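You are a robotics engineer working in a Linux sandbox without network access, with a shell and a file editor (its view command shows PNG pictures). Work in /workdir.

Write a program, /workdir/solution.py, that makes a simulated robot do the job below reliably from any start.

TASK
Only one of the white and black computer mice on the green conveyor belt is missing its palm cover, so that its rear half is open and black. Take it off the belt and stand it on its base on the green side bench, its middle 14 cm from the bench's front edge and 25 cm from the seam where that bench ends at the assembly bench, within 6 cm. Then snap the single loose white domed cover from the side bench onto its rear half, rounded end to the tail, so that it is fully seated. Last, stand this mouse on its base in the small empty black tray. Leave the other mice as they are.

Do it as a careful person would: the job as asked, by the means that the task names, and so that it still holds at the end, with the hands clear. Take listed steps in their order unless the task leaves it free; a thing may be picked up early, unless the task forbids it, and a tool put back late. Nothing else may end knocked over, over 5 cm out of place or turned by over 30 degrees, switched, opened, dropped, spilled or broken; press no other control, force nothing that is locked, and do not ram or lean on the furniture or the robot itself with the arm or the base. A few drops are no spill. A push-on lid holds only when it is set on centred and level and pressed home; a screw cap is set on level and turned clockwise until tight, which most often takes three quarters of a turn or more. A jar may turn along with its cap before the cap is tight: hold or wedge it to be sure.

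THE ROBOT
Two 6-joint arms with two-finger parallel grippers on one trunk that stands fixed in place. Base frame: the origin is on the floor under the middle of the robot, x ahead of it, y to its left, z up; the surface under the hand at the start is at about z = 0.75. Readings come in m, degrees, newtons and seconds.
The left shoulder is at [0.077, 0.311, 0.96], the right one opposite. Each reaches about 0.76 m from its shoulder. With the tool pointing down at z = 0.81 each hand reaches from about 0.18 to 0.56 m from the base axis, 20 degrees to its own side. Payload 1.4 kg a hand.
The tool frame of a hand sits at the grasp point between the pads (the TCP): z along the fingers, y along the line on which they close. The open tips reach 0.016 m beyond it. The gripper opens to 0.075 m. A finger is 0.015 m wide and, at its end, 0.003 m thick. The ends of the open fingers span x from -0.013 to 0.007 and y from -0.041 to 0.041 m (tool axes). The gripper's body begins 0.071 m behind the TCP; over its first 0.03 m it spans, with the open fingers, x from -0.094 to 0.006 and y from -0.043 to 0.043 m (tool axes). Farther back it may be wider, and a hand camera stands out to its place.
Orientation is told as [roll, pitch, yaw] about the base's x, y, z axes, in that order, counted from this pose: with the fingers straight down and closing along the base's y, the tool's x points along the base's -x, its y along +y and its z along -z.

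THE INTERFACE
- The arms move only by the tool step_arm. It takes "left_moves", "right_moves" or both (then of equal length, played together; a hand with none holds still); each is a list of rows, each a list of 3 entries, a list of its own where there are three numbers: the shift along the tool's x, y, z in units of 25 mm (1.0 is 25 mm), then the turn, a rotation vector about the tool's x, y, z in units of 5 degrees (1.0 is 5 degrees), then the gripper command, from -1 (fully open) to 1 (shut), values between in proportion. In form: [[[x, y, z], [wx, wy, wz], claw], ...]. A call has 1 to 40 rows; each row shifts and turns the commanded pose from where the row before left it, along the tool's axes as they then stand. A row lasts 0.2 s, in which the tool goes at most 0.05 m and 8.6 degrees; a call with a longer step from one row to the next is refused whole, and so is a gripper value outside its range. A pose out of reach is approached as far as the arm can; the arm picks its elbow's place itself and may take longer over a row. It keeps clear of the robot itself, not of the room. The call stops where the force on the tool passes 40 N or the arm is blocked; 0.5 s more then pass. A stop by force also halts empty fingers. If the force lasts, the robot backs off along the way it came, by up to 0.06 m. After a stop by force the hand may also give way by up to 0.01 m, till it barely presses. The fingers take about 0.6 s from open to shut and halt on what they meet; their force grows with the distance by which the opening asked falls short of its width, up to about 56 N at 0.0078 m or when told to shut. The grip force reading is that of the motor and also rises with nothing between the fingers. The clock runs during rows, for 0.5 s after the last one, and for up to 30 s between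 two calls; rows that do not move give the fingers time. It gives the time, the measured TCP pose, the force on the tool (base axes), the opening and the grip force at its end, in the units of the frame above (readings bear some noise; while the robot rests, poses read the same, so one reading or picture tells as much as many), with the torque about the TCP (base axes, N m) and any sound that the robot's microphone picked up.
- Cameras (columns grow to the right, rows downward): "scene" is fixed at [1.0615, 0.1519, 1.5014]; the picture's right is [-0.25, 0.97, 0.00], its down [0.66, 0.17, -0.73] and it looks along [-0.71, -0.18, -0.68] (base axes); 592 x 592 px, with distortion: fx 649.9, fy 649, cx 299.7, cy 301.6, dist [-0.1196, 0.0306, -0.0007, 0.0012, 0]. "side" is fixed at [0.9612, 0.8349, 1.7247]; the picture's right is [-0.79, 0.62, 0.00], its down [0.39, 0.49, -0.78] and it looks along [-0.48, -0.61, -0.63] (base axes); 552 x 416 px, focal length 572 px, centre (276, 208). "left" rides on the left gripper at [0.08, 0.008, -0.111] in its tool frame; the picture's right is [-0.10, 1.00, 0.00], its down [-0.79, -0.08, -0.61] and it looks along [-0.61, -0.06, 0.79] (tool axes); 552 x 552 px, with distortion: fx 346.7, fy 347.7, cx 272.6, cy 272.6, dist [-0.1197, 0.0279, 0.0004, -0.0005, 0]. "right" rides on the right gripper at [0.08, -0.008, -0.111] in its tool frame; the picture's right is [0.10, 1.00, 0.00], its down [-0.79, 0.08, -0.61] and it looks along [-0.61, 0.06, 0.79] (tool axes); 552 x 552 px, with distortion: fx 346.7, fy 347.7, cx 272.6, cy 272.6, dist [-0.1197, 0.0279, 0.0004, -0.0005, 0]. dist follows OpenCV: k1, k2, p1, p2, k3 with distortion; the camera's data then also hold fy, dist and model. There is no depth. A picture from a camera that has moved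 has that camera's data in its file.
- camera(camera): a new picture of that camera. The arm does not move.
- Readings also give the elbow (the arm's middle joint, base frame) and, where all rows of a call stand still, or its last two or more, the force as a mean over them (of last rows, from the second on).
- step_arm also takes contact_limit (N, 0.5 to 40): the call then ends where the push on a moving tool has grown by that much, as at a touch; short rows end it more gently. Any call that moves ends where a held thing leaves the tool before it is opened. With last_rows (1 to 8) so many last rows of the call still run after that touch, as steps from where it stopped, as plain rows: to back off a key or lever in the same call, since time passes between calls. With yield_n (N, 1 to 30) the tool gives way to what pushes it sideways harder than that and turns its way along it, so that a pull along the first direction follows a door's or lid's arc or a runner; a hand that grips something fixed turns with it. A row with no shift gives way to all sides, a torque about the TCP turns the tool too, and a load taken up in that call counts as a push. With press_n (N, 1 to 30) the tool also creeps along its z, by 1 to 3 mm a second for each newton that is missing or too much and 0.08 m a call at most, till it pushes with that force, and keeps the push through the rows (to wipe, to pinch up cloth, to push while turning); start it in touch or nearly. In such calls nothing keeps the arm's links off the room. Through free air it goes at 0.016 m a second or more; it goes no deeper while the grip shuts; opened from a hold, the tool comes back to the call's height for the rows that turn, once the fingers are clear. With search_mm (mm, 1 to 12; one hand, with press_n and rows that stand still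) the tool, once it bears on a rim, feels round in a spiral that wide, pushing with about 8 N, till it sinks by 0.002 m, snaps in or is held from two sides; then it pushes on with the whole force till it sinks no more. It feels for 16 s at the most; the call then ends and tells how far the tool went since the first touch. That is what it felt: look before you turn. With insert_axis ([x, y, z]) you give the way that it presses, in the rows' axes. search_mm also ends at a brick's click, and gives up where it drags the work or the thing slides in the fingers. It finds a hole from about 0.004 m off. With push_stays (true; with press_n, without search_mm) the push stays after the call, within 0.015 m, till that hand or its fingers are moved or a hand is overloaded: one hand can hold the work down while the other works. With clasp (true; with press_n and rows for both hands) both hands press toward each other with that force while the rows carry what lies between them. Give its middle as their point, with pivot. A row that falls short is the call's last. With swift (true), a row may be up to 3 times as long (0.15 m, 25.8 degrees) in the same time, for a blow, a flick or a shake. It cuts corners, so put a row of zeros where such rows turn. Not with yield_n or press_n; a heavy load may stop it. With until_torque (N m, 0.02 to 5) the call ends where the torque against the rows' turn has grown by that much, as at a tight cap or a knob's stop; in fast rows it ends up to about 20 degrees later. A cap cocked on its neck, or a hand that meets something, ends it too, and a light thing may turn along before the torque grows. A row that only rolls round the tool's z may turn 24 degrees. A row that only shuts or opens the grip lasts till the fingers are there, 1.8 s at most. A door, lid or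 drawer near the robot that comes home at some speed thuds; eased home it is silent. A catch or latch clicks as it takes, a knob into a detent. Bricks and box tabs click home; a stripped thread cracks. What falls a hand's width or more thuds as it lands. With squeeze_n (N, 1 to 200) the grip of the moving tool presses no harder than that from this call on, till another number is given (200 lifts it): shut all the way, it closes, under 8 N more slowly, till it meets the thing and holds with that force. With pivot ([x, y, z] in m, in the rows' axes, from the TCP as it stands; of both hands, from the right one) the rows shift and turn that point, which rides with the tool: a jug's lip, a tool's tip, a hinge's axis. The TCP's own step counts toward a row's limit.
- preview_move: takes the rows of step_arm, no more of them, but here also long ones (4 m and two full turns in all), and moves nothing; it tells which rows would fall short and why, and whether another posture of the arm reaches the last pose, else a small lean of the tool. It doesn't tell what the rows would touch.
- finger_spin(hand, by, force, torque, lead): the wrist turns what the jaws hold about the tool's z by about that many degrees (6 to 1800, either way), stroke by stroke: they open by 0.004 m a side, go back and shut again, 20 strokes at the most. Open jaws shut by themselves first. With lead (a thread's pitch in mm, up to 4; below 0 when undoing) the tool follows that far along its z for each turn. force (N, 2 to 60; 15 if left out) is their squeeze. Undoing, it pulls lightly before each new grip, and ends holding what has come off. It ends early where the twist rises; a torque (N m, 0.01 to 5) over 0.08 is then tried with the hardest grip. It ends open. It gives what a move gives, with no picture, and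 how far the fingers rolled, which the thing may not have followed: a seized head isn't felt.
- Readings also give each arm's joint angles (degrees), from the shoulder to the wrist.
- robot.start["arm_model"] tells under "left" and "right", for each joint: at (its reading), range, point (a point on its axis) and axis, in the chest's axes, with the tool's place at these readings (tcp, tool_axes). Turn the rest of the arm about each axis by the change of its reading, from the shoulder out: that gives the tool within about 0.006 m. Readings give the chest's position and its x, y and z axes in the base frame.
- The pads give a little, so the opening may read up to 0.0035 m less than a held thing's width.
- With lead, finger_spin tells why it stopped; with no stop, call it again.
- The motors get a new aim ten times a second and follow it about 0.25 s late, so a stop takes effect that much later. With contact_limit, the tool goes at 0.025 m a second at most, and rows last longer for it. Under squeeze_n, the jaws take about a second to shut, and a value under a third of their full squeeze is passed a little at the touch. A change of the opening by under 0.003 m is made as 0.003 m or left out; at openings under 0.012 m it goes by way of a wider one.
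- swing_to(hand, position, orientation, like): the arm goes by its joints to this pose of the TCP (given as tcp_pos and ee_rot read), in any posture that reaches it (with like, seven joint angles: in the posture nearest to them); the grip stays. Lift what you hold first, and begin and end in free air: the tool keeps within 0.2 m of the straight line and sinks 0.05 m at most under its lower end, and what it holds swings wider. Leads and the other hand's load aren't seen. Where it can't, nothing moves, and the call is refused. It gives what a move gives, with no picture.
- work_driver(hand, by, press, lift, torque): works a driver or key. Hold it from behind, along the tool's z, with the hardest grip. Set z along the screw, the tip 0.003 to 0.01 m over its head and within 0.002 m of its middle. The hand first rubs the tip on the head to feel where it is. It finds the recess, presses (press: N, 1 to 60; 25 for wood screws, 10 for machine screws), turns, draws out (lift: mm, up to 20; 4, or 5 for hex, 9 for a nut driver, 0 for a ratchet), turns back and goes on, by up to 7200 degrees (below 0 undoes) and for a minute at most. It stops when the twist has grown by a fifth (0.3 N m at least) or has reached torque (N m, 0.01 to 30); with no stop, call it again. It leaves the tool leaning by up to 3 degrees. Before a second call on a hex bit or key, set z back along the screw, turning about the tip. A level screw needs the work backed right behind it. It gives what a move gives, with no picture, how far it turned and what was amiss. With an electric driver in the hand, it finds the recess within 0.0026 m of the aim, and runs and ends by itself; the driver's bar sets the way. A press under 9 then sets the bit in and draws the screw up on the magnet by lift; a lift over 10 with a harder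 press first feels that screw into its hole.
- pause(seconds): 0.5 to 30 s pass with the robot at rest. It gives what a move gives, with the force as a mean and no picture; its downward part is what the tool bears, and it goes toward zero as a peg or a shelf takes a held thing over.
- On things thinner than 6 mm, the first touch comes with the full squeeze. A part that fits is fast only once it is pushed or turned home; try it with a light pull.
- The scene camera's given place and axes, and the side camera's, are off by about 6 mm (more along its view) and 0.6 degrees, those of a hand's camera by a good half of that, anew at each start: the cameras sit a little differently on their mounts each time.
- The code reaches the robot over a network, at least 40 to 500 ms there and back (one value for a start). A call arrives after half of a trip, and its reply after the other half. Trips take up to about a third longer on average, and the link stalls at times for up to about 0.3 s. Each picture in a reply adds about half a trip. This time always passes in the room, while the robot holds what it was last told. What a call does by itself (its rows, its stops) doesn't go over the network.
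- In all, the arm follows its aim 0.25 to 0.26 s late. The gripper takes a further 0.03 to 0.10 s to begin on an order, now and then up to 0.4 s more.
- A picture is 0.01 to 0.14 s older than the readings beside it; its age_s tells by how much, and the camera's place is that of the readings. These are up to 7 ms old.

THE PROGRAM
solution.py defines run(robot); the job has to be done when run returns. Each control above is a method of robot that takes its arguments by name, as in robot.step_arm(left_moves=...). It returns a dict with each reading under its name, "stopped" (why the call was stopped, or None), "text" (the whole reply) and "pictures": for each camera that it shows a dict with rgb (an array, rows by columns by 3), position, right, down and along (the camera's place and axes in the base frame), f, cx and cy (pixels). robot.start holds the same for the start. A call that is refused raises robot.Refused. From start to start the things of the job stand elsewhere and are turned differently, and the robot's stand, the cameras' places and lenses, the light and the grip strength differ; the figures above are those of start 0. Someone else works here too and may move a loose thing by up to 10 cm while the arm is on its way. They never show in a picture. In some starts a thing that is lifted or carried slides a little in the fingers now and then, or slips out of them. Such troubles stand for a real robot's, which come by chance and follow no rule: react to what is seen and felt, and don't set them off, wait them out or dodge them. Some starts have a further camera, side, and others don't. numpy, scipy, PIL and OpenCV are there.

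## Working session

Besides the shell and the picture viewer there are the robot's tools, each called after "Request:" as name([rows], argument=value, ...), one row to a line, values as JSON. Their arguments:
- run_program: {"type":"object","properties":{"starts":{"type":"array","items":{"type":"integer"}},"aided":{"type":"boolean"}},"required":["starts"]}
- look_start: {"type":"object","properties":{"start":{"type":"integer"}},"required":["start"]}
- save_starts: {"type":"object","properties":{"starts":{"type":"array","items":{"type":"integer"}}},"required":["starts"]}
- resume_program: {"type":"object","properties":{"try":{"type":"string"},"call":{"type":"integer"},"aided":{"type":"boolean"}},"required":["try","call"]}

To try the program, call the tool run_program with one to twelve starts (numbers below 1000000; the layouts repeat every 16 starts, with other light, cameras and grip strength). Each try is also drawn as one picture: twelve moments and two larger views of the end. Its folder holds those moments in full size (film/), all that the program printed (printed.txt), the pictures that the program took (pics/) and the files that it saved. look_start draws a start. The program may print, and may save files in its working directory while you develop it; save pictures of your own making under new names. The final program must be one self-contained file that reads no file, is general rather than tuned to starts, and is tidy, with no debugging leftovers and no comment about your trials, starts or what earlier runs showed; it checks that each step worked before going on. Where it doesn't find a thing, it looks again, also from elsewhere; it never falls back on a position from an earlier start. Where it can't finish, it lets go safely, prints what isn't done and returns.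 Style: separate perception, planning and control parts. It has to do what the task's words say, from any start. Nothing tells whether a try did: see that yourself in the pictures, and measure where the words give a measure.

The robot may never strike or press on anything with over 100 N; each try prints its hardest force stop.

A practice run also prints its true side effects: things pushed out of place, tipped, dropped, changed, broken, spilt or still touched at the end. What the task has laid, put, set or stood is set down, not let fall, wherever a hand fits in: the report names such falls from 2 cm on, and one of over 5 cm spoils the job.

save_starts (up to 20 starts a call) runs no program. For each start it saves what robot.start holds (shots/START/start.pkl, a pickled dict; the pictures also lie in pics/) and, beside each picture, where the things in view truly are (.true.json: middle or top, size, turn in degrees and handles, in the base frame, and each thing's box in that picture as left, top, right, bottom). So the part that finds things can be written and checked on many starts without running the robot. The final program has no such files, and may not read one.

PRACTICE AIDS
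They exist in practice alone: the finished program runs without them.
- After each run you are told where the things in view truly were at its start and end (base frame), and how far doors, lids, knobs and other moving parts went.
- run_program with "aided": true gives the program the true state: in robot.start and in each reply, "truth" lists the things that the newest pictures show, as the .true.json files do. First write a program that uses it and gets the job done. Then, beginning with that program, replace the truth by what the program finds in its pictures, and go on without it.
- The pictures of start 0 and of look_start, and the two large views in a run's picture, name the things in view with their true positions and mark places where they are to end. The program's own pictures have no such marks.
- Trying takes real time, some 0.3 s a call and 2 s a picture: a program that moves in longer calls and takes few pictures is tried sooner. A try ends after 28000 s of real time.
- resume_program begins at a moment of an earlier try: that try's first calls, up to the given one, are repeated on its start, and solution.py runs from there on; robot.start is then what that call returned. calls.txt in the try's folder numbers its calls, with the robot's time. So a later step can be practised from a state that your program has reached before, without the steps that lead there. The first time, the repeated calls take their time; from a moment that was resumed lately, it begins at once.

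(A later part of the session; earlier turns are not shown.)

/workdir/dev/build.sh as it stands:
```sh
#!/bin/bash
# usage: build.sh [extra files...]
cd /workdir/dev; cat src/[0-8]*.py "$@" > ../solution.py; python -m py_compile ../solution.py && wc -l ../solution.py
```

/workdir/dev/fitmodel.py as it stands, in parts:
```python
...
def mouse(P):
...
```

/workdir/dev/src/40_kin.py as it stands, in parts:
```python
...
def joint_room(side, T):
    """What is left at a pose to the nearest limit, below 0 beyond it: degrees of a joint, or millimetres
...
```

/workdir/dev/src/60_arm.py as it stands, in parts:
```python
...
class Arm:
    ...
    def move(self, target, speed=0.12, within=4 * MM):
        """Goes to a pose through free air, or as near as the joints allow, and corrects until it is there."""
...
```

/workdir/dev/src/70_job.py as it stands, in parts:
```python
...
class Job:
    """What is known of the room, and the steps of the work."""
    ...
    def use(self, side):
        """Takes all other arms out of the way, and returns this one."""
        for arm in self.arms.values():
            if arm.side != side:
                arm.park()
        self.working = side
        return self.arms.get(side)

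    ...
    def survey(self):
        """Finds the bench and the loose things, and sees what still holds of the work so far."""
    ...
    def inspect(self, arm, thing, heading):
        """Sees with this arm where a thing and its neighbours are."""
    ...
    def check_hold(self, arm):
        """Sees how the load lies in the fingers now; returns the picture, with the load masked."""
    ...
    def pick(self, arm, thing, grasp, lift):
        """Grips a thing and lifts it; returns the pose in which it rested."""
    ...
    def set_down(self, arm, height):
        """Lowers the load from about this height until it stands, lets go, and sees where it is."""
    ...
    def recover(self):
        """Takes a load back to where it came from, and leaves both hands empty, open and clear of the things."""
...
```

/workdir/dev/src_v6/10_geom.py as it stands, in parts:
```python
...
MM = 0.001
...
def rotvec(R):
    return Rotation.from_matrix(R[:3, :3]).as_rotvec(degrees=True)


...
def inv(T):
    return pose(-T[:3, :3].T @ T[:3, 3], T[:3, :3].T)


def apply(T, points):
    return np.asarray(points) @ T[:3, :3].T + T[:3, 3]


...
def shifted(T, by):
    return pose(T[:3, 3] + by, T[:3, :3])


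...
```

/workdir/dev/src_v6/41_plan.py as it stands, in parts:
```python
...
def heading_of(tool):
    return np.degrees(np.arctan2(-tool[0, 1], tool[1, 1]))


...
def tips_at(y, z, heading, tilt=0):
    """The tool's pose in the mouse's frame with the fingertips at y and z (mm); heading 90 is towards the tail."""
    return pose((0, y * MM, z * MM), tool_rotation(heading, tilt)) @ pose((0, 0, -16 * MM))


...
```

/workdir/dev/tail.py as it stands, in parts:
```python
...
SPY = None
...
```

```bash
cd /workdir/runs; for f in $(grep -lE "plan .* y-[0-9]+ h" */out.txt; grep -il click */out.txt) ; do echo $f; done | sort -u | while read f; do echo "== $f"; grep -E "plan .* y-[0-9]+ h|click|lowered" $f | cut -c1-170 | head -8; done; ls /workdir/start0/pics
```

```text
== 017_start10/out.txt
  plan 4 open mouse (695 188 750 h-3 l0) left y-36 h89 t36 -> (392 185 750 h0 l0) z22  room 37
  plan 7 open mouse (692 187 751 h-4 l1) left y-36 h89 t36 -> (392 185 750 h0 l0) z22  room 35
   ! 37 step_arm ['heard: click, click']
== 017_start14/out.txt
  plan 3 open mouse (712 159 750 h-29 l0) left y-36 h89 t36 -> (348 94 750 h-30 l0) z22  room 10
  plan 6 open mouse (716 152 760 h-29 l1) left y-34 h89 t42 -> (348 94 750 h-7 l0) z22  room 32
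== 017_start5/out.txt
  plan 18 open mouse (640 131 757 h-61 l0) left y-36 h89 t36 -> (341 93 750 h-44 l0) z22  room 28
   ! 31 step_arm ['heard: click, click']
   ! 39 step_arm ['heard: click']
   ! 41 step_arm ['heard: click']
== 017_start8/out.txt
  plan 4 open mouse (695 187 750 h-26 l0) left y-36 h89 t36 -> (347 95 750 h-22 l0) z22  room 32
  plan 7 open mouse (688 178 747 h-26 l2) left y-36 h89 t36 -> (347 95 750 h-22 l0) z22  room 27
   ! 33 step_arm ['heard: click']
   ! 34 step_arm ['heard: click']
== 020_start26/out.txt
  plan 7 open mouse (689 207 750 h-3 l0) left y-38 h89 t30 -> (384 190 750 h-90 l0) z50  room 24
  plan 11 open mouse (693 188 749 h-3 l1) left y-36 h89 t36 -> (384 190 750 h-90 l0) z50  room 32
   ! 51 step_arm ['heard: click']
lowered 51 expected 49 went 52 F [0.4, 1.7, 2.7, 3.9, 4.1]
lowered 142 expected 32 went 32 F [0.2, 0.4, 1.0, 1.7, 3.0]
== 020_start30/out.txt
  plan 3 open mouse (706 161 749 h-29 l0) left y-36 h89 t36 -> (346 94 750 h-82 l0) z22  room 16
  plan 6 open mouse (715 150 759 h-30 l1) left y-34 h89 t42 -> (346 94 750 h-82 l0) z22  room 30
   ! 40 step_arm ['heard: click']
lowered 40 expected 23 went 19 F [0.9, 0.2, 0.8, 2.9, 5.1]
== 021_start13/out.txt
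  plan 6 open mouse (692 181 766 h-35 l3) left y-38 h89 t30 -> (350 87 750 h-75 l0) z22  room 17
   ! 30 step_arm ['heard: click']
lowered 30 expected 22 went 17 F [1.4, 0.9, 2.0, 3.5, 5.2]
lowered 134 expected 32 went 35 F [0.7, -0.1, 0.4, 2.4, 4.3]
== 021_start30/out.txt
  plan 3 open mouse (706 161 749 h-29 l0) left y-36 h89 t36 -> (346 94 750 h-82 l0) z22  room 16
  plan 6 open mouse (715 149 759 h-30 l1) left y-34 h89 t42 -> (346 94 750 h-82 l0) z22  room 31
lowered 38 expected 23 went 19 F [0.8, 1.7, 0.8, 2.7, 5.1]
lowered 154 expected 32 went 36 F [1.0, 0.3, 0.9, 2.6, 4.8]
== 022_start1005/out.txt
  plan 3 open mouse (674 189 750 h-34 l0) left y-38 h89 t32 -> (341 88 750 h-82 l0) z22  room 30
  plan 6 open mouse (693 183 763 h-35 l3) left y-38 h89 t32 -> (341 88 750 h-82 l0) z22  room 22
   ! 39 step_arm ['heard: click, click']
lowered 40 expected 24 went 20 F [1.4, 1.2, 2.6, 4.1, 7.0]
lowered 151 expected 32 went 35 F [-1.4, 0.7, 0.8, 1.8, 4.4]
== 022_start234570/out.txt
  plan 3 open mouse (702 190 751 h-3 l0) left y-36 h89 t36 -> (391 190 750 h29 l0) z22  room 32
  plan 6 open mouse (695 188 750 h-3 l1) left y-38 h89 t32 -> (391 190 750 h22 l0) z22  room 19
   ! 16 step_arm ['heard: click, click']
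   ! 32 step_arm ['heard: click']
lowered 32 expected 21 went 24 F [0.1, 1.0, 1.1, 1.9, 4.3]
  plan 105 mouse (384 190 749 h21 l1) left y-40 h89 t24 -> (421 -156 758 h-78 l1) z36  room 26
lowered 143 expected 32 went 33 F [-0.6, 0.9, -0.3, 1.9, 2.5]
== 022_start5045/out.txt
  plan 3 open mouse (635 130 750 h-65 l0) left y-38 h89 t32 -> (340 121 750 h-82 l0) z22  room 16
  plan 9 open mouse (640 128 756 h-62 l0) left y-38 h89 t32 -> (340 121 750 h-82 l0) z22  room 17
lowered 39 expected 24 went 22 F [1.1, -0.2, 0.5, 1.0, 2.0]
lowered 154 expected 32 went 34 F [1.3, 0.8, -1.0, 2.5, 4.9]
== 022_start80088/out.txt
  plan 3 open mouse (676 194 750 h-26 l0) left y-39 h89 t28 -> (337 93 750 h-81 l0) z22  room 21
  plan 6 open mouse (689 179 744 h-26 l2) left y-36 h89 t36 -> (337 93 750 h-89 l0) z22  room 25
lowered 41 expected 25 went 29 F [1.1, 1.0, 2.5, 1.7, 4.5]
lowered 152 expected 32 went 35 F [-0.1, 0.7, 1.3, 2.5, 3.1]
== 023_start1005/out.txt
  plan 3 open mouse (674 189 750 h-34 l0) left y-38 h89 t32 -> (341 88 750 h-82 l0) z22  room 30
  plan 6 open mouse (693 182 762 h-35 l3) left y-38 h89 t32 -> (341 88 750 h-82 l0) z22  room 22
   ! 32 step_arm ['heard: click']
lowered 33 expected 22 went 18 F [0.0, 1.6, 1.4, 3.7, 4.9]
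   ! 59 step_arm ['heard: click']
lowered 59 expected 14 went 14 F [2.3, 0.0, 2.7, 3.0, 3.0]
EXP 24 22 tips [ -0.4 -41.1   4.6] rot [ 0.   0.1 -0.4] clicks [('down', 1)] F 3.0
   ! 83 step_arm ['heard: click, click']
== 023_start30/out.txt
  plan 3 open mouse (706 161 749 h-29 l0) left y-36 h89 t36 -> (346 94 750 h-82 l0) z22  room 16
  plan 9 open mouse (715 150 759 h-30 l1) left y-35 h89 t40 -> (346 94 750 h-90 l0) z22  room 24
lowered 35 expected 22 went 18 F [0.2, 0.5, 1.9, 1.1, 4.5]
   ! 56 step_arm ['heard: click, click']
lowered 57 expected 14 went 5 F [1.4, 1.7, 2.9, 4.8]
EXP 24 22 tips [ -0.4 -41.    5.1] rot [ 0.1 -0.1 -0.4] clicks [('down', 2)] F 4.8
   ! 84 step_arm ['heard: click']
lowered 84 expected 14 went 14 F [0.8, 1.4, 2.1, 1.4, 4.6]
== 024_start1005/out.txt
  plan 3 open mouse (674 189 750 h-34 l0) left y-38 h89 t32 -> (341 88 750 h-82 l0) z22  room 30
  plan 6 open mouse (694 184 763 h-35 l3) left y-38 h89 t32 -> (341 88 750 h-82 l0) z22  room 22
lowered 55 expected 23 went 18 F [1.4, 2.5, -0.2, 2.5, 3.8]
lowered 80 expected 14 went 14 F [0.2, 2.0, 4.0, 4.0, 5.7]
EXP 24 32 tips [  0.1 -41.3   5.6] rot [-0.1  0.1  0.8] clicks [] F 5.7
lowered 104 expected 14 went 14 F [0.4, 1.1, 2.0, 2.7, 5.4]
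EXP 32 32 tips [  0.  -39.    5.6] rot [-0.2 -0.2 -0.1] clicks [] F 5.4
lowered 128 expected 14 went 14 F [0.2, 0.9, 0.9, 2.7, 5.9]
== 024_start30/out.txt
  plan 3 open mouse (706 161 749 h-29 l0) left y-36 h89 t36 -> (346 94 750 h-82 l0) z22  room 16
  plan 9 open mouse (715 150 759 h-30 l0) left y-35 h89 t40 -> (346 94 750 h-90 l0) z22  room 23
== 026_start10/out.txt
  plan 4 open mouse (695 188 751 h-3 l0) left y-38 h89 t32 -> (392 185 750 h22 l0) z22  room 23
  plan 7 open mouse (694 187 749 h-3 l1) left y-38 h89 t32 -> (392 185 750 h7 l0) z22  room 19
lowered 38 expected 24 went 27 F [1.8, 1.2, 1.9, 2.9, 5.2]
== 026_start13/out.txt
  plan 3 open mouse (689 183 750 h-34 l0) left y-36 h89 t36 -> (350 87 750 h-82 l0) z22  room 29
  plan 6 open mouse (692 183 761 h-35 l3) left y-38 h89 t32 -> (350 87 750 h-75 l0) z22  room 21
lowered 36 expected 24 went 18 F [0.9, 2.6, 2.1, 4.1, 4.6]
== 026_start8/out.txt
  plan 3 open mouse (695 186 750 h-26 l0) left y-36 h89 t36 -> (347 95 750 h-82 l0) z22  room 32
  plan 6 open mouse (690 177 746 h-25 l2) left y-36 h89 t36 -> (347 95 750 h-82 l0) z22  room 24
lowered 42 expected 23 went 25 F [0.5, 0.6, 1.8, 2.8, 4.0]
== 027_start10/out.txt
  plan 4 open mouse (695 188 751 h-3 l0) left y-38 h89 t32 -> (392 185 750 h22 l0) z22  room 23
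  plan 7 open mouse (693 186 749 h-3 l1) left y-38 h89 t32 -> (392 185 750 h7 l0) z22  room 18
lowered 37 expected 23 went 27 F [0.6, 1.0, 1.9, 4.0, 5.0]
  plan 103 mouse (391 183 749 h7 l1) left y-40 h89 t24 -> (423 -157 755 h-77 l0) z36  room 24
lowered 137 expected 32 went 35 F [0.6, 0.6, -0.9, 1.0, 1.5]
== 027_start13/out.txt
  plan 3 open mouse (689 183 750 h-34 l0) left y-36 h89 t36 -> (350 87 750 h-82 l0) z22  room 29
  plan 6 open mouse (693 184 763 h-35 l3) left y-38 h89 t32 -> (350 87 750 h-75 l0) z22  room 21
   ! 38 step_arm ['heard: click, click']
lowered 38 expected 24 went 19 F [1.3, 1.3, 3.3, 3.7, 5.7]
lowered 206 expected 32 went 33 F [-1.8, 0.8, 0.9, 1.6, 2.9]
== 027_start8/out.txt
  plan 3 open mouse (695 186 750 h-26 l0) left y-36 h89 t36 -> (347 95 750 h-82 l0) z22  room 32
  plan 6 open mouse (690 177 746 h-25 l2) left y-36 h89 t36 -> (347 95 750 h-82 l0) z22  room 25
lowered 41 expected 21 went 25 F [0.7, 2.2, 2.0, 3.8, 5.6]
lowered 176 expected 32 went 34 F [0.8, 1.4, 1.4, 2.2, 4.5]
== 028_start14/out.txt
  plan 3 open mouse (712 159 750 h-28 l0) left y-35 h89 t40 -> (348 94 750 h-90 l0) z22  room 25
  plan 9 open mouse (717 151 758 h-29 l1) left y-35 h89 t40 -> (348 94 750 h-90 l0) z22  room 23
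lowered 69 expected 24 went 22 F [1.2, 1.2, 1.5, 2.6, 5.7]
lowered 177 expected 32 went 32 F [0.5, 0.7, 1.6, 2.7, 4.3]
== 028_start5/out.txt
  plan 9 open mouse (640 129 755 h-62 l0) left y-38 h89 t32 -> (341 93 750 h-82 l0) z22  room 18
lowered 40 expected 25 went 21 F [1.5, 1.5, 2.3, 4.2, 4.2]
== 029_start10/out.txt
  plan 4 open mouse (695 188 751 h-3 l0) left y-38 h89 t32 -> (392 185 750 h22 l0) z22  room 23
  plan 7 open mouse (694 186 749 h-3 l1) left y-38 h89 t32 -> (392 185 750 h7 l0) z22  room 19
lowered 38 expected 23 went 26 F [1.8, 0.2, 2.0, 2.6, 5.0]
  plan 111 mouse (389 185 749 h7 l1) left y-40 h89 t24 -> (422 -158 755 h-77 l0) z36  room 24
   ! 128 step_arm ['heard: click, click, click, click']
   ! 129 step_arm ['heard: click']
lowered 185 expected 32 went 34 F [1.2, 0.8, 1.4, 1.6, 3.6]
== 029_start11/out.txt
lowered 34 expected 22 went 22 F [1.5, -0.4, 1.4, 1.6, 4.5]
  plan 138 mouse (302 -61 765 h-61 l11) right y-40 h-89 t8 -> (322 -180 759 h-50 l0) z22  room 24
  plan 144 mouse (298 -65 763 h-62 l12) right y-40 h-89 t8 -> (317 -180 755 h-50 l1) z22  room 20
lowered 179 expected 32 went 35 F [-1.6, 0.4, 0.8, 1.8, 5.8]
== 029_start13/out.txt
  plan 3 open mouse (689 183 750 h-34 l0) left y-36 h89 t36 -> (350 87 750 h-82 l0) z22  room 29
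  plan 6 open mouse (693 183 762 h-35 l3) left y-38 h89 t32 -> (350 87 750 h-75 l0) z22  room 21
lowered 31 expected 21 went 16 F [1.4, 1.3, 2.3, 3.6, 5.8]
lowered 177 expected 32 went 36 F [0.2, -1.0, -0.4, 2.5, 4.8]
== 029_start2/out.txt
lowered 36 expected 24 went 23 F [1.6, 1.1, 1.0, 2.9, 5.5]
  plan 138 mouse (540 305 737 h8 l10) left y-45 h89 t16 -> (371 -49 750 h14 l0) z22 RELAY room 47
  plan 162 mouse (540 306 737 h8 l10) left y-45 h89 t16 -> (371 -49 750 h14 l0) z22 RELAY room 47
  plan 178 mouse (539 306 738 h8 l10) left y-45 h89 t16 -> (371 -49 750 h14 l0) z22 RELAY room 47
  plan 194 mouse (540 306 737 h8 l10) left y-45 h89 t16 -> (371 -49 750 h14 l0) z22 RELAY room 47
  plan 210 mouse (540 305 738 h8 l10) left y-45 h89 t16 -> (371 -49 750 h14 l0) z22 RELAY room 47
  plan 226 mouse (542 306 736 h8 l10) left y-45 h89 t16 -> (371 -49 750 h14 l0) z22 RELAY room 46
  plan 242 mouse (539 304 738 h8 l10) left y-45 h89 t16 -> (371 -49 750 h14 l0) z22 RELAY room 47
== 029_start5/out.txt
  plan 6 open mouse (640 129 755 h-62 l0) left y-38 h89 t32 -> (341 93 750 h-82 l0) z22  room 18
lowered 33 expected 22 went 19 F [1.7, 2.0, 3.1, 4.1, 6.7]
  plan 150 mouse (374 -268 792 h139 l5) right y-40 h-89 t8 -> (345 -358 753 h102 l0) z22  room 45
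== 029_start8/out.txt
  plan 3 open mouse (695 186 750 h-26 l0) left y-36 h89 t36 -> (347 95 750 h-82 l0) z22  room 32
  plan 6 open mouse (690 177 746 h-25 l2) left y-36 h89 t36 -> (347 95 750 h-82 l0) z22  room 25
lowered 40 expected 24 went 27 F [0.5, 0.8, 3.1, 2.6, 3.0]
  plan 145 mouse (389 -289 762 h-100 l13) right y-40 h-89 t8 -> (369 -357 753 h-85 l0) z22  room 43
lowered 189 expected 32 went 35 F [1.8, 1.0, 1.7, 3.4, 3.1]
== 029_start9/out.txt
lowered 41 expected 23 went 29 F [0.8, 2.6, 1.1, 3.9, 4.6]
   ! 133 step_arm ['heard: click']
lowered 179 expected 32 went 32 F [1.0, 0.4, 1.6, 2.6, 3.7]
== 032_start2/out.txt
lowered 34 expected 23 went 23 F [0.5, -2.5, 1.9, 3.2, 3.9]
  plan 178 mouse (248 -269 770 h-84 l5) left y-40 h89 t24 -> (371 -49 750 h-60 l0) z22 RELAY room 8
  plan 206 mouse (240 -253 763 h-88 l11) right y-45 h89 t16 -> (263 -292 751 h76 l7) z22  room 10
  plan 318 mouse (240 -252 764 h-88 l11) right y-45 h89 t16 -> (263 -291 751 h-88 l6) z22  room 10
  plan 340 mouse (240 -252 764 h-88 l11) right y-45 h89 t16 -> (263 -291 751 h-87 l6) z22  room 10
  plan 360 mouse (239 -253 763 h-88 l11) right y-45 h89 t16 -> (263 -293 750 h-88 l7) z22  room 10
  plan 380 mouse (240 -252 763 h-88 l11) right y-45 h89 t16 -> (263 -292 751 h76 l7) z22  room 10
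== 032_start8/out.txt
  plan 3 open mouse (695 186 750 h-26 l0) left y-36 h89 t36 -> (347 95 750 h-82 l0) z22  room 32
  plan 6 open mouse (690 177 745 h-25 l2) left y-36 h89 t36 -> (347 95 750 h-82 l0) z22  room 24
lowered 37 expected 22 went 25 F [1.5, 0.4, 1.5, 1.7, 3.7]
lowered 147 expected 32 went 36 F [0.0, 1.4, 1.9, 3.1, 5.1]
== 033_start10/out.txt
  plan 4 open mouse (695 188 751 h-3 l0) left y-38 h89 t32 -> (392 185 750 h22 l0) z22  room 23
  plan 7 open mouse (694 186 749 h-3 l1) left y-38 h89 t32 -> (392 185 750 h14 l0) z22  room 18
lowered 39 expected 25 went 27 F [1.5, 0.9, 1.0, 3.4, 6.0]
  plan 110 mouse (351 234 749 h39 l1) left y-40 h89 t24 -> (422 -158 755 h-77 l0) z36  room 21
lowered 156 expected 36 went 36 F [0.7, 1.8, -0.8, 3.5, 3.7]
lowered 205 expected 32 went 20 F [0.1, -1.5, -0.2, -0.3, -1.0]
== 034_start200005/out.txt
  plan 4 open mouse (642 124 749 h-63 l0) left y-36 h89 t36 -> (370 85 750 h-75 l0) z22  room 21
  plan 10 open mouse (639 128 755 h-61 l0) left y-38 h89 t32 -> (370 85 750 h-67 l0) z22  room 19
lowered 34 expected 20 went 17 F [1.3, 1.4, 2.8, 2.7, 6.3]
lowered 148 expected 32 went 30 F [-0.9, 0.8, 0.6, 2.7, 3.6]
== 034_start200008/out.txt
  plan 3 open mouse (690 179 750 h-26 l0) left y-38 h89 t32 -> (338 90 750 h-83 l0) z22  room 22
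  plan 9 open mouse (691 177 747 h-25 l2) left y-36 h89 t36 -> (338 90 750 h-90 l0) z22  room 26
lowered 43 expected 25 went 24 F [0.7, 0.6, 0.2, 2.0, 4.2]
lowered 144 expected 32 went 35 F [1.9, 0.4, 0.1, 2.1, 4.2]
== 034_start200010/out.txt
  plan 4 open mouse (693 190 750 h-2 l0) left y-38 h89 t32 -> (388 186 750 h15 l0) z22  room 25
  plan 7 open mouse (694 188 750 h-3 l1) left y-38 h89 t32 -> (388 186 750 h15 l0) z22  room 18
   ! 19 step_arm ['heard: click, click']
lowered 41 expected 25 went 27 F [1.7, 2.4, 3.0, 4.4, 7.2]
  plan 114 mouse (384 188 749 h15 l1) left y-40 h89 t24 -> (423 -157 757 h-77 l0) z36  room 25
lowered 152 expected 32 went 34 F [0.6, -0.5, -0.3, -0.2, 0.5]
000_left.json
000_left.png
000_right.json
000_right.png
000_scene.json
000_scene.png
000_side.json
000_side.png
```

```bash
cd /workdir/dev; export OMP_NUM_THREADS=1 OPENBLAS_NUM_THREADS=1; cat show.py; cat /workdir/runs/034_start200010/out.txt | head -50; ls /workdir/runs/034_start200010/pics | head -30
```

```text
from lib import *
# usage: show.py run:n,n run:n ... [opts]
args=[a for a in sys.argv[1:] if ':' in a and '=' not in a]; opt=eval('dict(%s)'%''.join(a for a in sys.argv[1:] if '=' in a)); cols=opt.pop('cols',3); size=opt.pop('size',480); ims=[]; lab=[]
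for a in args:
    run,ns=a.split(':'); L,V=load(run)
    for n in ns.split(','):
        n=max(k for k in V if k<=int(n)); ims.append(overlay(L,V,n,**opt)); lab.append('%s:%d'%(run.split('start')[-1],n))
mont(ims,'m1.png',cols,size,lab)
# 0 t=0 survey
    ? 3 mouse 0.52 ['(647 401 749 h0 l0)', '(635 89 749 h-14 l0)'] 7.5s
    ? 3 tray 0.52 ['(420 -149 747 h103 l0)'] 3.5s
    ? 3 open mouse 0.52 ['(693 190 750 h-2 l0)'] 6.3s
    ? 3 cover 0.52 [] 4.2s
    ? 4 cover 0.52 ['(386 30 749 h0 l0)', '(661 83 750 h-19 l0)'] 3.4s
# 4 t=11 stand_on_bench
  plan 4 open mouse (693 190 750 h-2 l0) left y-38 h89 t32 -> (388 186 750 h15 l0) z22  room 25
    ? 7 open mouse 0.045 ['(694 188 750 h-3 l1)'] 0.3s
    ? 7 mouse 0.22 ['(659 403 751 h4 l6)'] 5.2s
    ? 7 mouse 0.045 ['(636 88 749 h-15 l1)'] 0.3s
  plan 7 open mouse (694 188 750 h-3 l1) left y-38 h89 t32 -> (388 186 750 h15 l0) z22  room 18
      . 12 open mouse ['0.94/233', '0.94/233'] [-1.1  0.7  1.  -0.3 -0.   0.1]
      . 16 open mouse ['0.90/251', '0.88/252'] [ 0.1 -0.1 -0.3 -0.1 -0.  -0. ]
      . 18 open mouse ['0.88/250', '0.88/250'] [ 0.7  0.1 -0.1  0.1 -0.  -0.1]
   ! 19 step_arm ['heard: click, click']
      . 20 open mouse ['0.86/226', '0.87/226'] [-0.5  1.2 -0.2  0.6  0.  -0.3]
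      . 26 open mouse ['0.88/228', '0.88/226', '0.87/225'] [ 0.  -0.2 -0.3  0.3  0.   0. ]
      . 28 open mouse ['0.88/228', '0.88/228', '0.89/227'] [0.2 0.1 0.4 0.  0.  0.1]
lowered 41 expected 25 went 27 F [1.7, 2.4, 3.0, 4.4, 7.2]
      . 45 open mouse ['0.92/233', '0.92/233'] [-0.7 -0.1  1.  -0.3  0.3 -0.1]
# 45 t=106 bring_cover
  plan 45 cover (386 30 749 h0 l0) left y24 h89 t0 -> (425 196 760 h15 l9) z50  room 50
    ? 49 cover 0.045 ['(389 33 748 h0 l1)'] 0.1s
    ? 49 open mouse 0.045 ['(389 186 753 h15 l1)'] 0.3s
    ? 49 tray 0.045 ['(416 -149 750 h102 l1)'] 0.2s
  plan 49 cover (389 33 748 h0 l1) left y24 h89 t0 -> (426 196 765 h15 l8) z50  room 49
# 49 t=112 rehearse
    ? 52 open mouse 0.045 ['(386 186 749 h14 l1)'] 0.3s
    ? 52 cover 0.045 ['(384 32 745 h0 l2)'] 0.1s
      . 55 open mouse ['0.96/266', '0.96/266'] [-0.8  1.5  1.  -0.2 -0.1  0.2]
  plan 55 cover (384 32 745 h0 l2) left y24 h89 t0 -> (424 197 762 h15 l9) z50  room 47
      . 59 cover ['0.18/125', '0.99/119'] [ 0.7  4.2  4.8  0.4 -1.4 -0.1]
      . 61 cover ['0.98/120', '0.98/120'] [-1.1  1.4  0.2  0.  -0.2  0.4]
      . 64 cover ['0.99/135', '0.99/135'] [ 1.7 -1.3 -0.5  0.2  0.  -0.2]
      . 66 cover ['0.93/144', '0.93/144'] [ 1.1 -0.6 -0.2  0.  -0.  -0. ]
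      . 68 cover ['0.97/111', '0.97/111'] [-0.7  1.4 -0.7  0.4 -0.2 -0.4]
      . 70 cover ['0.94/111', '0.94/111', '0.92/111'] [ 0.   0.2  0.3  0.  -0.   0.1]
# 71 t=143 lay_cover
      . 72 cover ['0.93/111', '0.93/112', '0.92/112'] [-0.2 -0.2 -0.3  0.1  0.  -0.2]
      . 72 open mouse ['0.94/212', '0.94/212'] [ 0.2  0.8 -0.7  0.1 -0.   0.1]
      . 74 cover ['0.92/111', '0.91/112', '0.91/112'] [-0.   0.2  0.2  0.   0.   0. ]
      . 74 open mouse ['0.95/214', '0.95/215'] [ 0.1 -1.   0.6 -0.5  0.  -0.1]
      . 76 cover ['0.92/112', '0.92/112', '0.92/112'] [ 0.1 -0.1 -0.1  0.1 -0.   0.2]
      . 76 open mouse ['0.94/230', '0.94/229'] [ 0.6 -0.1 -0.1  0.2 -0.  -0.1]
      . 78 cover ['0.96/112', '0.96/112', '0.95/112'] [-0.1 -0.  -0.   0.   0.  -0.2]
      . 78 open mouse ['0.93/225', '0.93/225'] [ 0.5  0.  -0.3 -0.   0.  -0.1]
      . 80 cover ['0.95/111', '0.95/111', '0.95/111'] [-0.  -0.1 -0.1  0.   0.   0. ]
      . 80 open mouse ['0.93/226', '0.93/226'] [ 0.4 -0.5  0.2  0.   0.1 -0.1]
      . 84 cover ['0.93/113', '0.93/113', '0.93/110'] [-0.2 -0.5 -0.4  0.3  0.  -0.4]
000_left.json
000_left.png
000_right.json
000_right.png
000_scene.json
000_scene.png
000_side.json
000_side.png
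005_scene.json
005_scene.png
006_side.json
006_side.png
011_left.json
011_left.png
017_left.json
017_left.png
022_left.json
022_left.png
024_left.json
024_left.png
027_left.json
027_left.png
034_left.json
034_left.png
037_left.json
037_left.png
057_left.json
057_left.png
062_left.json
062_left.png
```

```bash
cd /workdir/dev; export OMP_NUM_THREADS=1 OPENBLAS_NUM_THREADS=1; python show.py 034_start200010:12,18,20,49,52,55 marks=False,size=552
```

```text
(no output)
```

View /workdir/dev/m1.png

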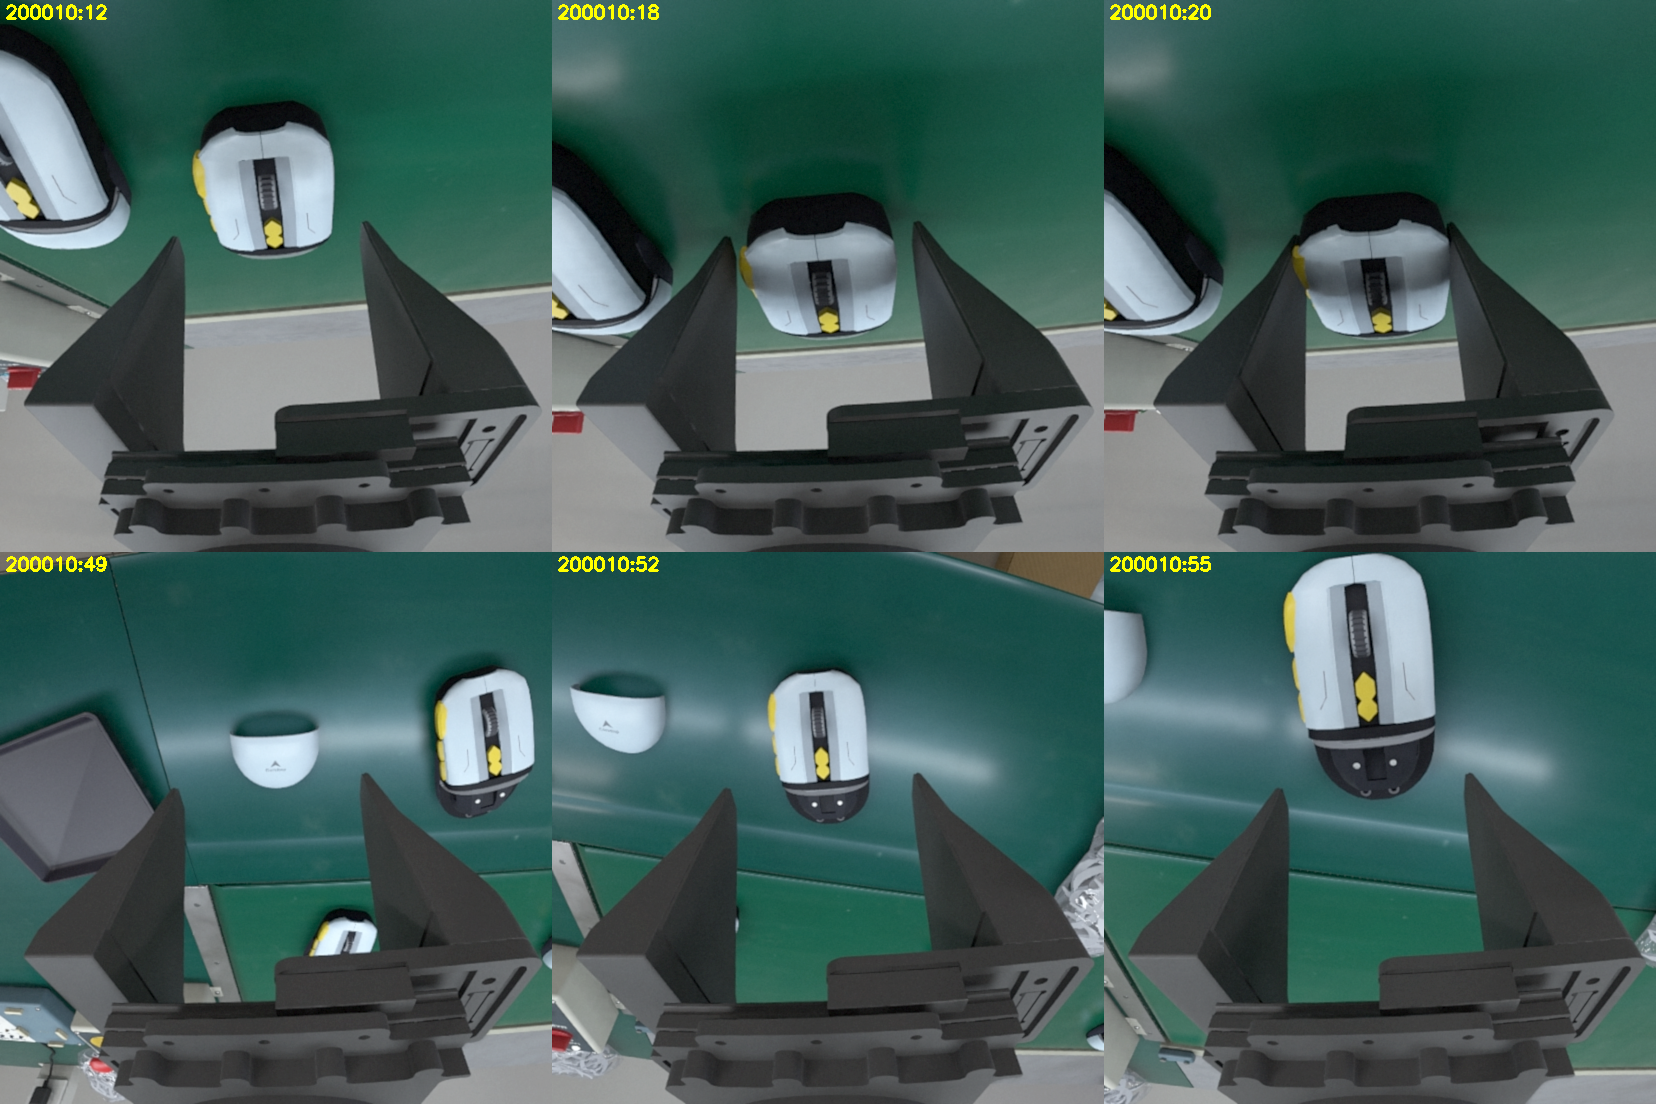

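```bash
cd /workdir/dev; export OMP_NUM_THREADS=1 OPENBLAS_NUM_THREADS=1; cat > exp8.py <<'E'

def arch_grasp(tilt, z, d):
    s, c = np.sin(np.radians(tilt)), np.cos(np.radians(tilt))
    y = 4 + 6 * c + (d + (27 - z + 6 * s) * s) / c
    return y, tips_at(y, z, 90, tilt)

def _run(robot):
    job = Job(robot); job.survey(); arm = job.use("left")
    for tilt, z, d in ((47, 22, 3), (44, 22, 3), (47, 24, 2), (47, 22, 1), (47, 19, 4), (47, 22, 5)):
        y, g = arch_grasp(tilt, z, d)
        try:
            job.inspect(arm, job.mouse, heading_of(job.mouse.T @ g))
            print('EXP try', tilt, z, d, 'y %.0f' % y, 'room %.0f' % joint_room('left', job.mouse.T @ g), SPY.n)
            if joint_room('left', job.mouse.T @ g) < 2: continue
            rest = job.pick(arm, job.mouse, g, 0.022)
            G = inv(arm.held)
            print('EXP held', SPY.n, 'tips', apply(G, [0, 0, .016]) / MM, 'rot', rotvec(inv(g) @ G), 'gap', arm.gap)
            T = arm.T
            arm.move(shifted(T, [-.1, 0, 0]), .1); arm.move(T, .1); job.check_hold(arm); G = inv(arm.held)
            print('EXP after', SPY.n, 'tips', apply(G, [0, 0, .016]) / MM, 'rot', rotvec(inv(g) @ G), 'gap', arm.gap)
            job.set_down(arm, .022)
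        except Trouble as e:
            print('EXP trouble', e); job.recover()
E
./build.sh tail.py exp8.py
```

```text
1683 ../solution.py
```

Request:
run_program(starts=[10,13])

```text
start 10: the program ran to its end; ended at 328 s after 231 calls; force stops 0; side effects: mouse/guide came off; picture: runs/035_start10/film.png
truly, at the start (base frame, m): loose-covered mouse middle [0.697, 0.188, 0.772], turned -93.0 degrees; side bench top [0.39, 0.18, 0.75], turned -90.0 degrees; black tray top [0.421, -0.154, 0.754], turned 13.0 degrees; white palm cover middle [0.39, 0.03, 0.762], turned -90.0 degrees; black parts tray middle [0.421, -0.154, 0.76], turned 13.0 degrees; bag of light guides middle [0.405, 0.6, 0.798], turned -90.0 degrees; frosted light guide middle [0.565, -0.115, 0.757], turned -81.0 degrees; frosted light guide middle [0.58, -0.138, 0.759], turned 0.0 degrees; frosted light guide middle [0.593, -0.125, 0.752], turned -157.0 degrees; frosted light guide middle [0.595, -0.139, 0.758], turned -134.0 degrees; frosted light guide middle [0.598, -0.151, 0.76], turned -110.0 degrees; frosted light guide middle [0.605, -0.164, 0.77], turned -180.0 degrees; frosted light guide middle [0.606, -0.168, 0.761], turned -111.0 degrees; frosted light guide middle [0.62, -0.152, 0.767], turned 52.0 degrees; left mouse button middle [0.608, 0.076, 0.78], turned to -0.0 degrees (shut 0.0, open 1.0); frosted light guide middle [0.612, -0.174, 0.754], turned -131.0 degrees
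truly, at the end (base frame, m): loose-covered mouse middle [0.686, 0.185, 0.772], turned -93.0 degrees; side bench top [0.39, 0.18, 0.75], turned -90.0 degrees; black tray top [0.421, -0.154, 0.754], turned 13.0 degrees; frosted light guide middle [0.701, 0.185, 0.784], turned -92.0 degrees; yellow speed button middle [0.676, 0.186, 0.787], slid to -0.0 (shut 0.0, open 0.001); left mouse button middle [0.658, 0.169, 0.78], turned to -0.0 degrees (shut 0.0, open 1.0); right mouse button middle [0.66, 0.205, 0.78], turned to -0.0 degrees (shut 0.0, open 1.0); scroll wheel middle [0.651, 0.187, 0.777], turned to -0.0 degrees (shut 0.0, open 360.0); white palm cover middle [0.676, 0.077, 0.777], turned -105.0 degrees; right mouse button middle [0.618, 0.111, 0.78], turned to -0.0 degrees (shut 0.0, open 1.0); frosted light guide middle [0.649, 0.084, 0.781], turned -105.0 degrees; finished mouse middle [0.638, 0.087, 0.772], turned -105.0 degrees; left mouse button middle [0.608, 0.076, 0.78], turned to -0.0 degrees (shut 0.0, open 1.0); left mouse button middle [0.624, 0.382, 0.78], turned to -0.0 degrees (shut 0.0, open 1.0); white palm cover middle [0.689, 0.4, 0.777], turned -90.0 degrees; frosted light guide middle [0.661, 0.4, 0.781], turned -90.0 degrees
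truly, parts that move: left mouse button turns from 0 (shut) to 1 (open) degrees: -0 at the start, -0 to -0 on the way, -0 at the end; scroll wheel turns from 0 (shut) to 360 (open) degrees: -0 at the start, -0 to -0 on the way, -0 at the end; right mouse button turns from 0 (shut) to 1 (open) degrees: -0 at the start, -0 to -0 on the way, -0 at the end; yellow speed button slides from 0 (shut) to 1 (open) mm: -0 at the start, -0 to -0 on the way, -0 at the end; yellow thumb button slides from 0 (shut) to 1 (open) mm: -0 at the start, -0 to -0 on the way, -0 at the end; scroll wheel turns from 0 (shut) to 360 (open) degrees: -0 at the start, -0 to -0 on the way, -0 at the end; right mouse button turns from 0 (shut) to 1 (open) degrees: -0 at the start, -0 to -0 on the way, -0 at the end; left mouse button turns from 0 (shut) to 1 (open) degrees: -0 at the start, -0 to -0 on the way, -0 at the end
end 231 t=328

start 13: the program ran to its end; ended at 405 s after 276 calls; force stops 0; side effects: none; picture: runs/035_start13/film.png
truly, at the start (base frame, m): loose-covered mouse middle [0.686, 0.186, 0.772], turned -125.0 degrees; side bench top [0.34, 0.08, 0.75], turned -90.0 degrees; black tray top [0.356, -0.279, 0.754], turned 98.0 degrees; black parts tray middle [0.356, -0.279, 0.76], turned 98.0 degrees; white palm cover middle [0.34, -0.07, 0.762], turned -90.0 degrees; bag of light guides middle [0.355, 0.5, 0.798], turned -90.0 degrees; frosted light guide middle [0.515, -0.215, 0.757], turned -81.0 degrees; frosted light guide middle [0.53, -0.238, 0.759], turned 0.0 degrees; frosted light guide middle [0.543, -0.225, 0.752], turned -157.0 degrees; frosted light guide middle [0.545, -0.239, 0.758], turned -134.0 degrees; frosted light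 guide middle [0.548, -0.251, 0.76], turned -110.0 degrees; frosted light guide middle [0.555, -0.264, 0.77], turned -180.0 degrees; frosted light guide middle [0.556, -0.268, 0.761], turned -111.0 degrees; frosted light guide middle [0.57, -0.252, 0.767], turned 52.0 degrees; frosted light guide middle [0.562, -0.274, 0.754], turned -131.0 degrees; frosted light guide middle [0.57, -0.275, 0.762], turned -8.0 degrees
truly, at the end (base frame, m): loose-covered mouse middle [0.686, 0.184, 0.772], turned -121.0 degrees; side bench top [0.34, 0.08, 0.75], turned -90.0 degrees; black tray top [0.356, -0.279, 0.754], turned 98.0 degrees; frosted light guide middle [0.695, 0.179, 0.781], turned -121.0 degrees; yellow speed button middle [0.678, 0.189, 0.787], slid to -0.0 (shut 0.0, open 0.001); right mouse button middle [0.673, 0.214, 0.78], turned to -0.0 degrees (shut 0.0, open 1.0); left mouse button middle [0.654, 0.182, 0.78], turned to -0.0 degrees (shut 0.0, open 1.0); yellow thumb button middle [0.66, 0.164, 0.775], slid to -0.0 (shut 0.0, open 0.001); scroll wheel middle [0.657, 0.202, 0.777], turned to -0.0 degrees (shut 0.0, open 360.0); white palm cover middle [0.639, 0.3, 0.777], turned -90.0 degrees; yellow thumb button middle [0.588, 0.269, 0.775], slid to -0.0 (shut 0.0, open 0.001); frosted light guide middle [0.611, 0.3, 0.781], turned -90.0 degrees; yellow speed button middle [0.591, 0.3, 0.787], slid to -0.0 (shut 0.0, open 0.001); left mouse button middle [0.574, 0.282, 0.78], turned to -0.0 degrees (shut 0.0, open 1.0); finished mouse middle [0.601, 0.3, 0.772], turned -90.0 degrees; scroll wheel middle [0.566, 0.3, 0.777], turned to -0.0 degrees (shut 0.0, open 360.0)
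truly, parts that move: left mouse button turns from 0 (shut) to 1 (open) degrees: -0 at the start, -0 to -0 on the way, -0 at the end; yellow thumb button slides from 0 (shut) to 1 (open) mm: -0 at the start, -0 to -0 on the way, -0 at the end; right mouse button turns from 0 (shut) to 1 (open) degrees: -0 at the start, -0 to -0 on the way, -0 at the end; scroll wheel turns from 0 (shut) to 360 (open) degrees: -0 at the start, -0 to -0 on the way, -0 at the end; right mouse button turns from 0 (shut) to 1 (open) degrees: -0 at the start, -0 to -0 on the way, -0 at the end; left mouse button turns from 0 (shut) to 1 (open) degrees: -0 at the start, -0 to -0 on the way, -0 at the end; yellow speed button slides from 0 (shut) to 1 (open) mm: -0 at the start, -0 to -0 on the way, -0 at the end; scroll wheel turns from 0 (shut) to 360 (open) degrees: -0 at the start, -0 to -0 on the way, -0 at the end
end 276 t=404
```

```bash
cd /workdir/dev; export OMP_NUM_THREADS=1 OPENBLAS_NUM_THREADS=1; for s in 10 13; do grep -E "EXP|!|lowered|TROUBLE" /workdir/runs/035_start$s/out.txt | cut -c1-200; echo; done
```

```text
EXP try 47 22 3 y 23 room 19 7
EXP held 25 tips [-0.  22.9 21.7] rot [-0.   0.2  0.2] gap 0.0632
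EXP after 30 tips [-0.1 22.8 21.9] rot [0.  0.2 0.2] gap 0.0632
lowered 43 expected 22 went 23 F [0.4, 0.6, 1.9, 0.6, 2.7]
EXP try 44 22 3 y 21 room 8 50
   ! 61 step_arm ['heard: pop']
EXP held 66 tips [-0.3 21.3 22.7] rot [-0.4  0.4 -0. ] gap 0.0632
EXP after 74 tips [-0.4 21.3 22.6] rot [-0.3  0.4  0.1] gap 0.0632
lowered 78 expected 22 went 9 F [0.5, 0.0, -0.4]
EXP try 47 24 2 y 19 room 24 85
EXP held 100 tips [-0.6 18.9 23.6] rot [-0.1  0.8  0.4] gap 0.0636
EXP after 104 tips [-0.4 18.9 23.6] rot [-0.5  1.   0. ] gap 0.0636
lowered 112 expected 22 went 15 F [0.7, 0.7, 0.3, -0.2, 0.4]
EXP try 47 22 1 y 20 room 26 120
EXP held 139 tips [-0.1 21.2 23.2] rot [-0.  0. -0.] gap 0.0632
EXP after 142 tips [-0.2 21.2 23. ] rot [0.1 0.1 0. ] gap 0.0632
lowered 150 expected 22 went 12 F [1.0, 0.1, -0.2, 0.5, 1.3]
EXP try 47 19 4 y 27 room 22 158
EXP held 176 tips [-0.6 28.  18.1] rot [ 0.   0.6 -0.4] gap 0.0644
EXP after 179 tips [-0.6 27.9 18.3] rot [-0.1  0.7 -0.5] gap 0.0644
lowered 192 expected 22 went 22 F [0.7, 0.5, -0.2, 1.2, 1.4]
EXP try 47 22 5 y 25 room 24 200
EXP trouble the open mouse is not where it was
lowered 228 expected 22 went 18 F [2.4, 1.9, 1.9, 1.9, 2.0]

EXP try 47 22 3 y 23 room 23 6
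EXP held 24 tips [ 0.5 24.6 21.1] rot [0.3 0.3 0.3] gap 0.0629
EXP after 28 tips [ 0.5 24.6 20.9] rot [0.3 0.4 0.4] gap 0.0629
lowered 39 expected 22 went 19 F [-0.2, 0.7, 0.1, 1.9, 1.9]
EXP try 44 22 3 y 21 room 15 46
EXP held 63 tips [-0.7 25.3 25.5] rot [ 0.1 -0.3  0.3] gap 0.0614
EXP after 69 tips [ 0.3 24.  23. ] rot [0.3 0.6 0.4] gap 0.0614
lowered 76 expected 22 went 13 F [0.6, 1.2, 0.1, -0.8, -0.1]
EXP try 47 24 2 y 19 room 29 84
EXP held 109 tips [ 0.2 20.7 23.4] rot [-0.2  0.3  0.3] gap 0.0631
EXP after 114 tips [ 0.2 20.6 23.2] rot [-0.1  0.3  0.4] gap 0.0631
lowered 127 expected 22 went 20 F [2.0, 1.6, 1.2, 2.5, 3.6]
EXP try 47 22 1 y 20 room 27 134
EXP held 156 tips [ 0.6 21.6 24.6] rot [0.6 0.  0.6] gap 0.0625
EXP after 160 tips [ 0.5 21.7 24.6] rot [0.6 0.1 0.6] gap 0.0625
lowered 174 expected 22 went 24 F [0.7, 1.9, 1.1, 2.9, 2.4]
EXP try 47 19 4 y 27 room 23 181
EXP held 208 tips [-0.2 26.1 16.7] rot [-0.2  0.3 -0.2] gap 0.0646
EXP after 211 tips [-0.  26.  16.7] rot [-0.5  0.3 -0.3] gap 0.0646
lowered 224 expected 22 went 24 F [0.2, 0.4, 0.5, -0.2, 0.2]
EXP try 47 22 5 y 25 room 24 232
EXP held 260 tips [ 0.2 25.8 22.2] rot [0.  0.  0.2] gap 0.0614
EXP after 263 tips [ 0.3 25.9 22.2] rot [-0.   0.1  0.2] gap 0.0614
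lowered 272 expected 22 went 17 F [0.8, 2.0, 1.9, 0.5, 0.3]
```

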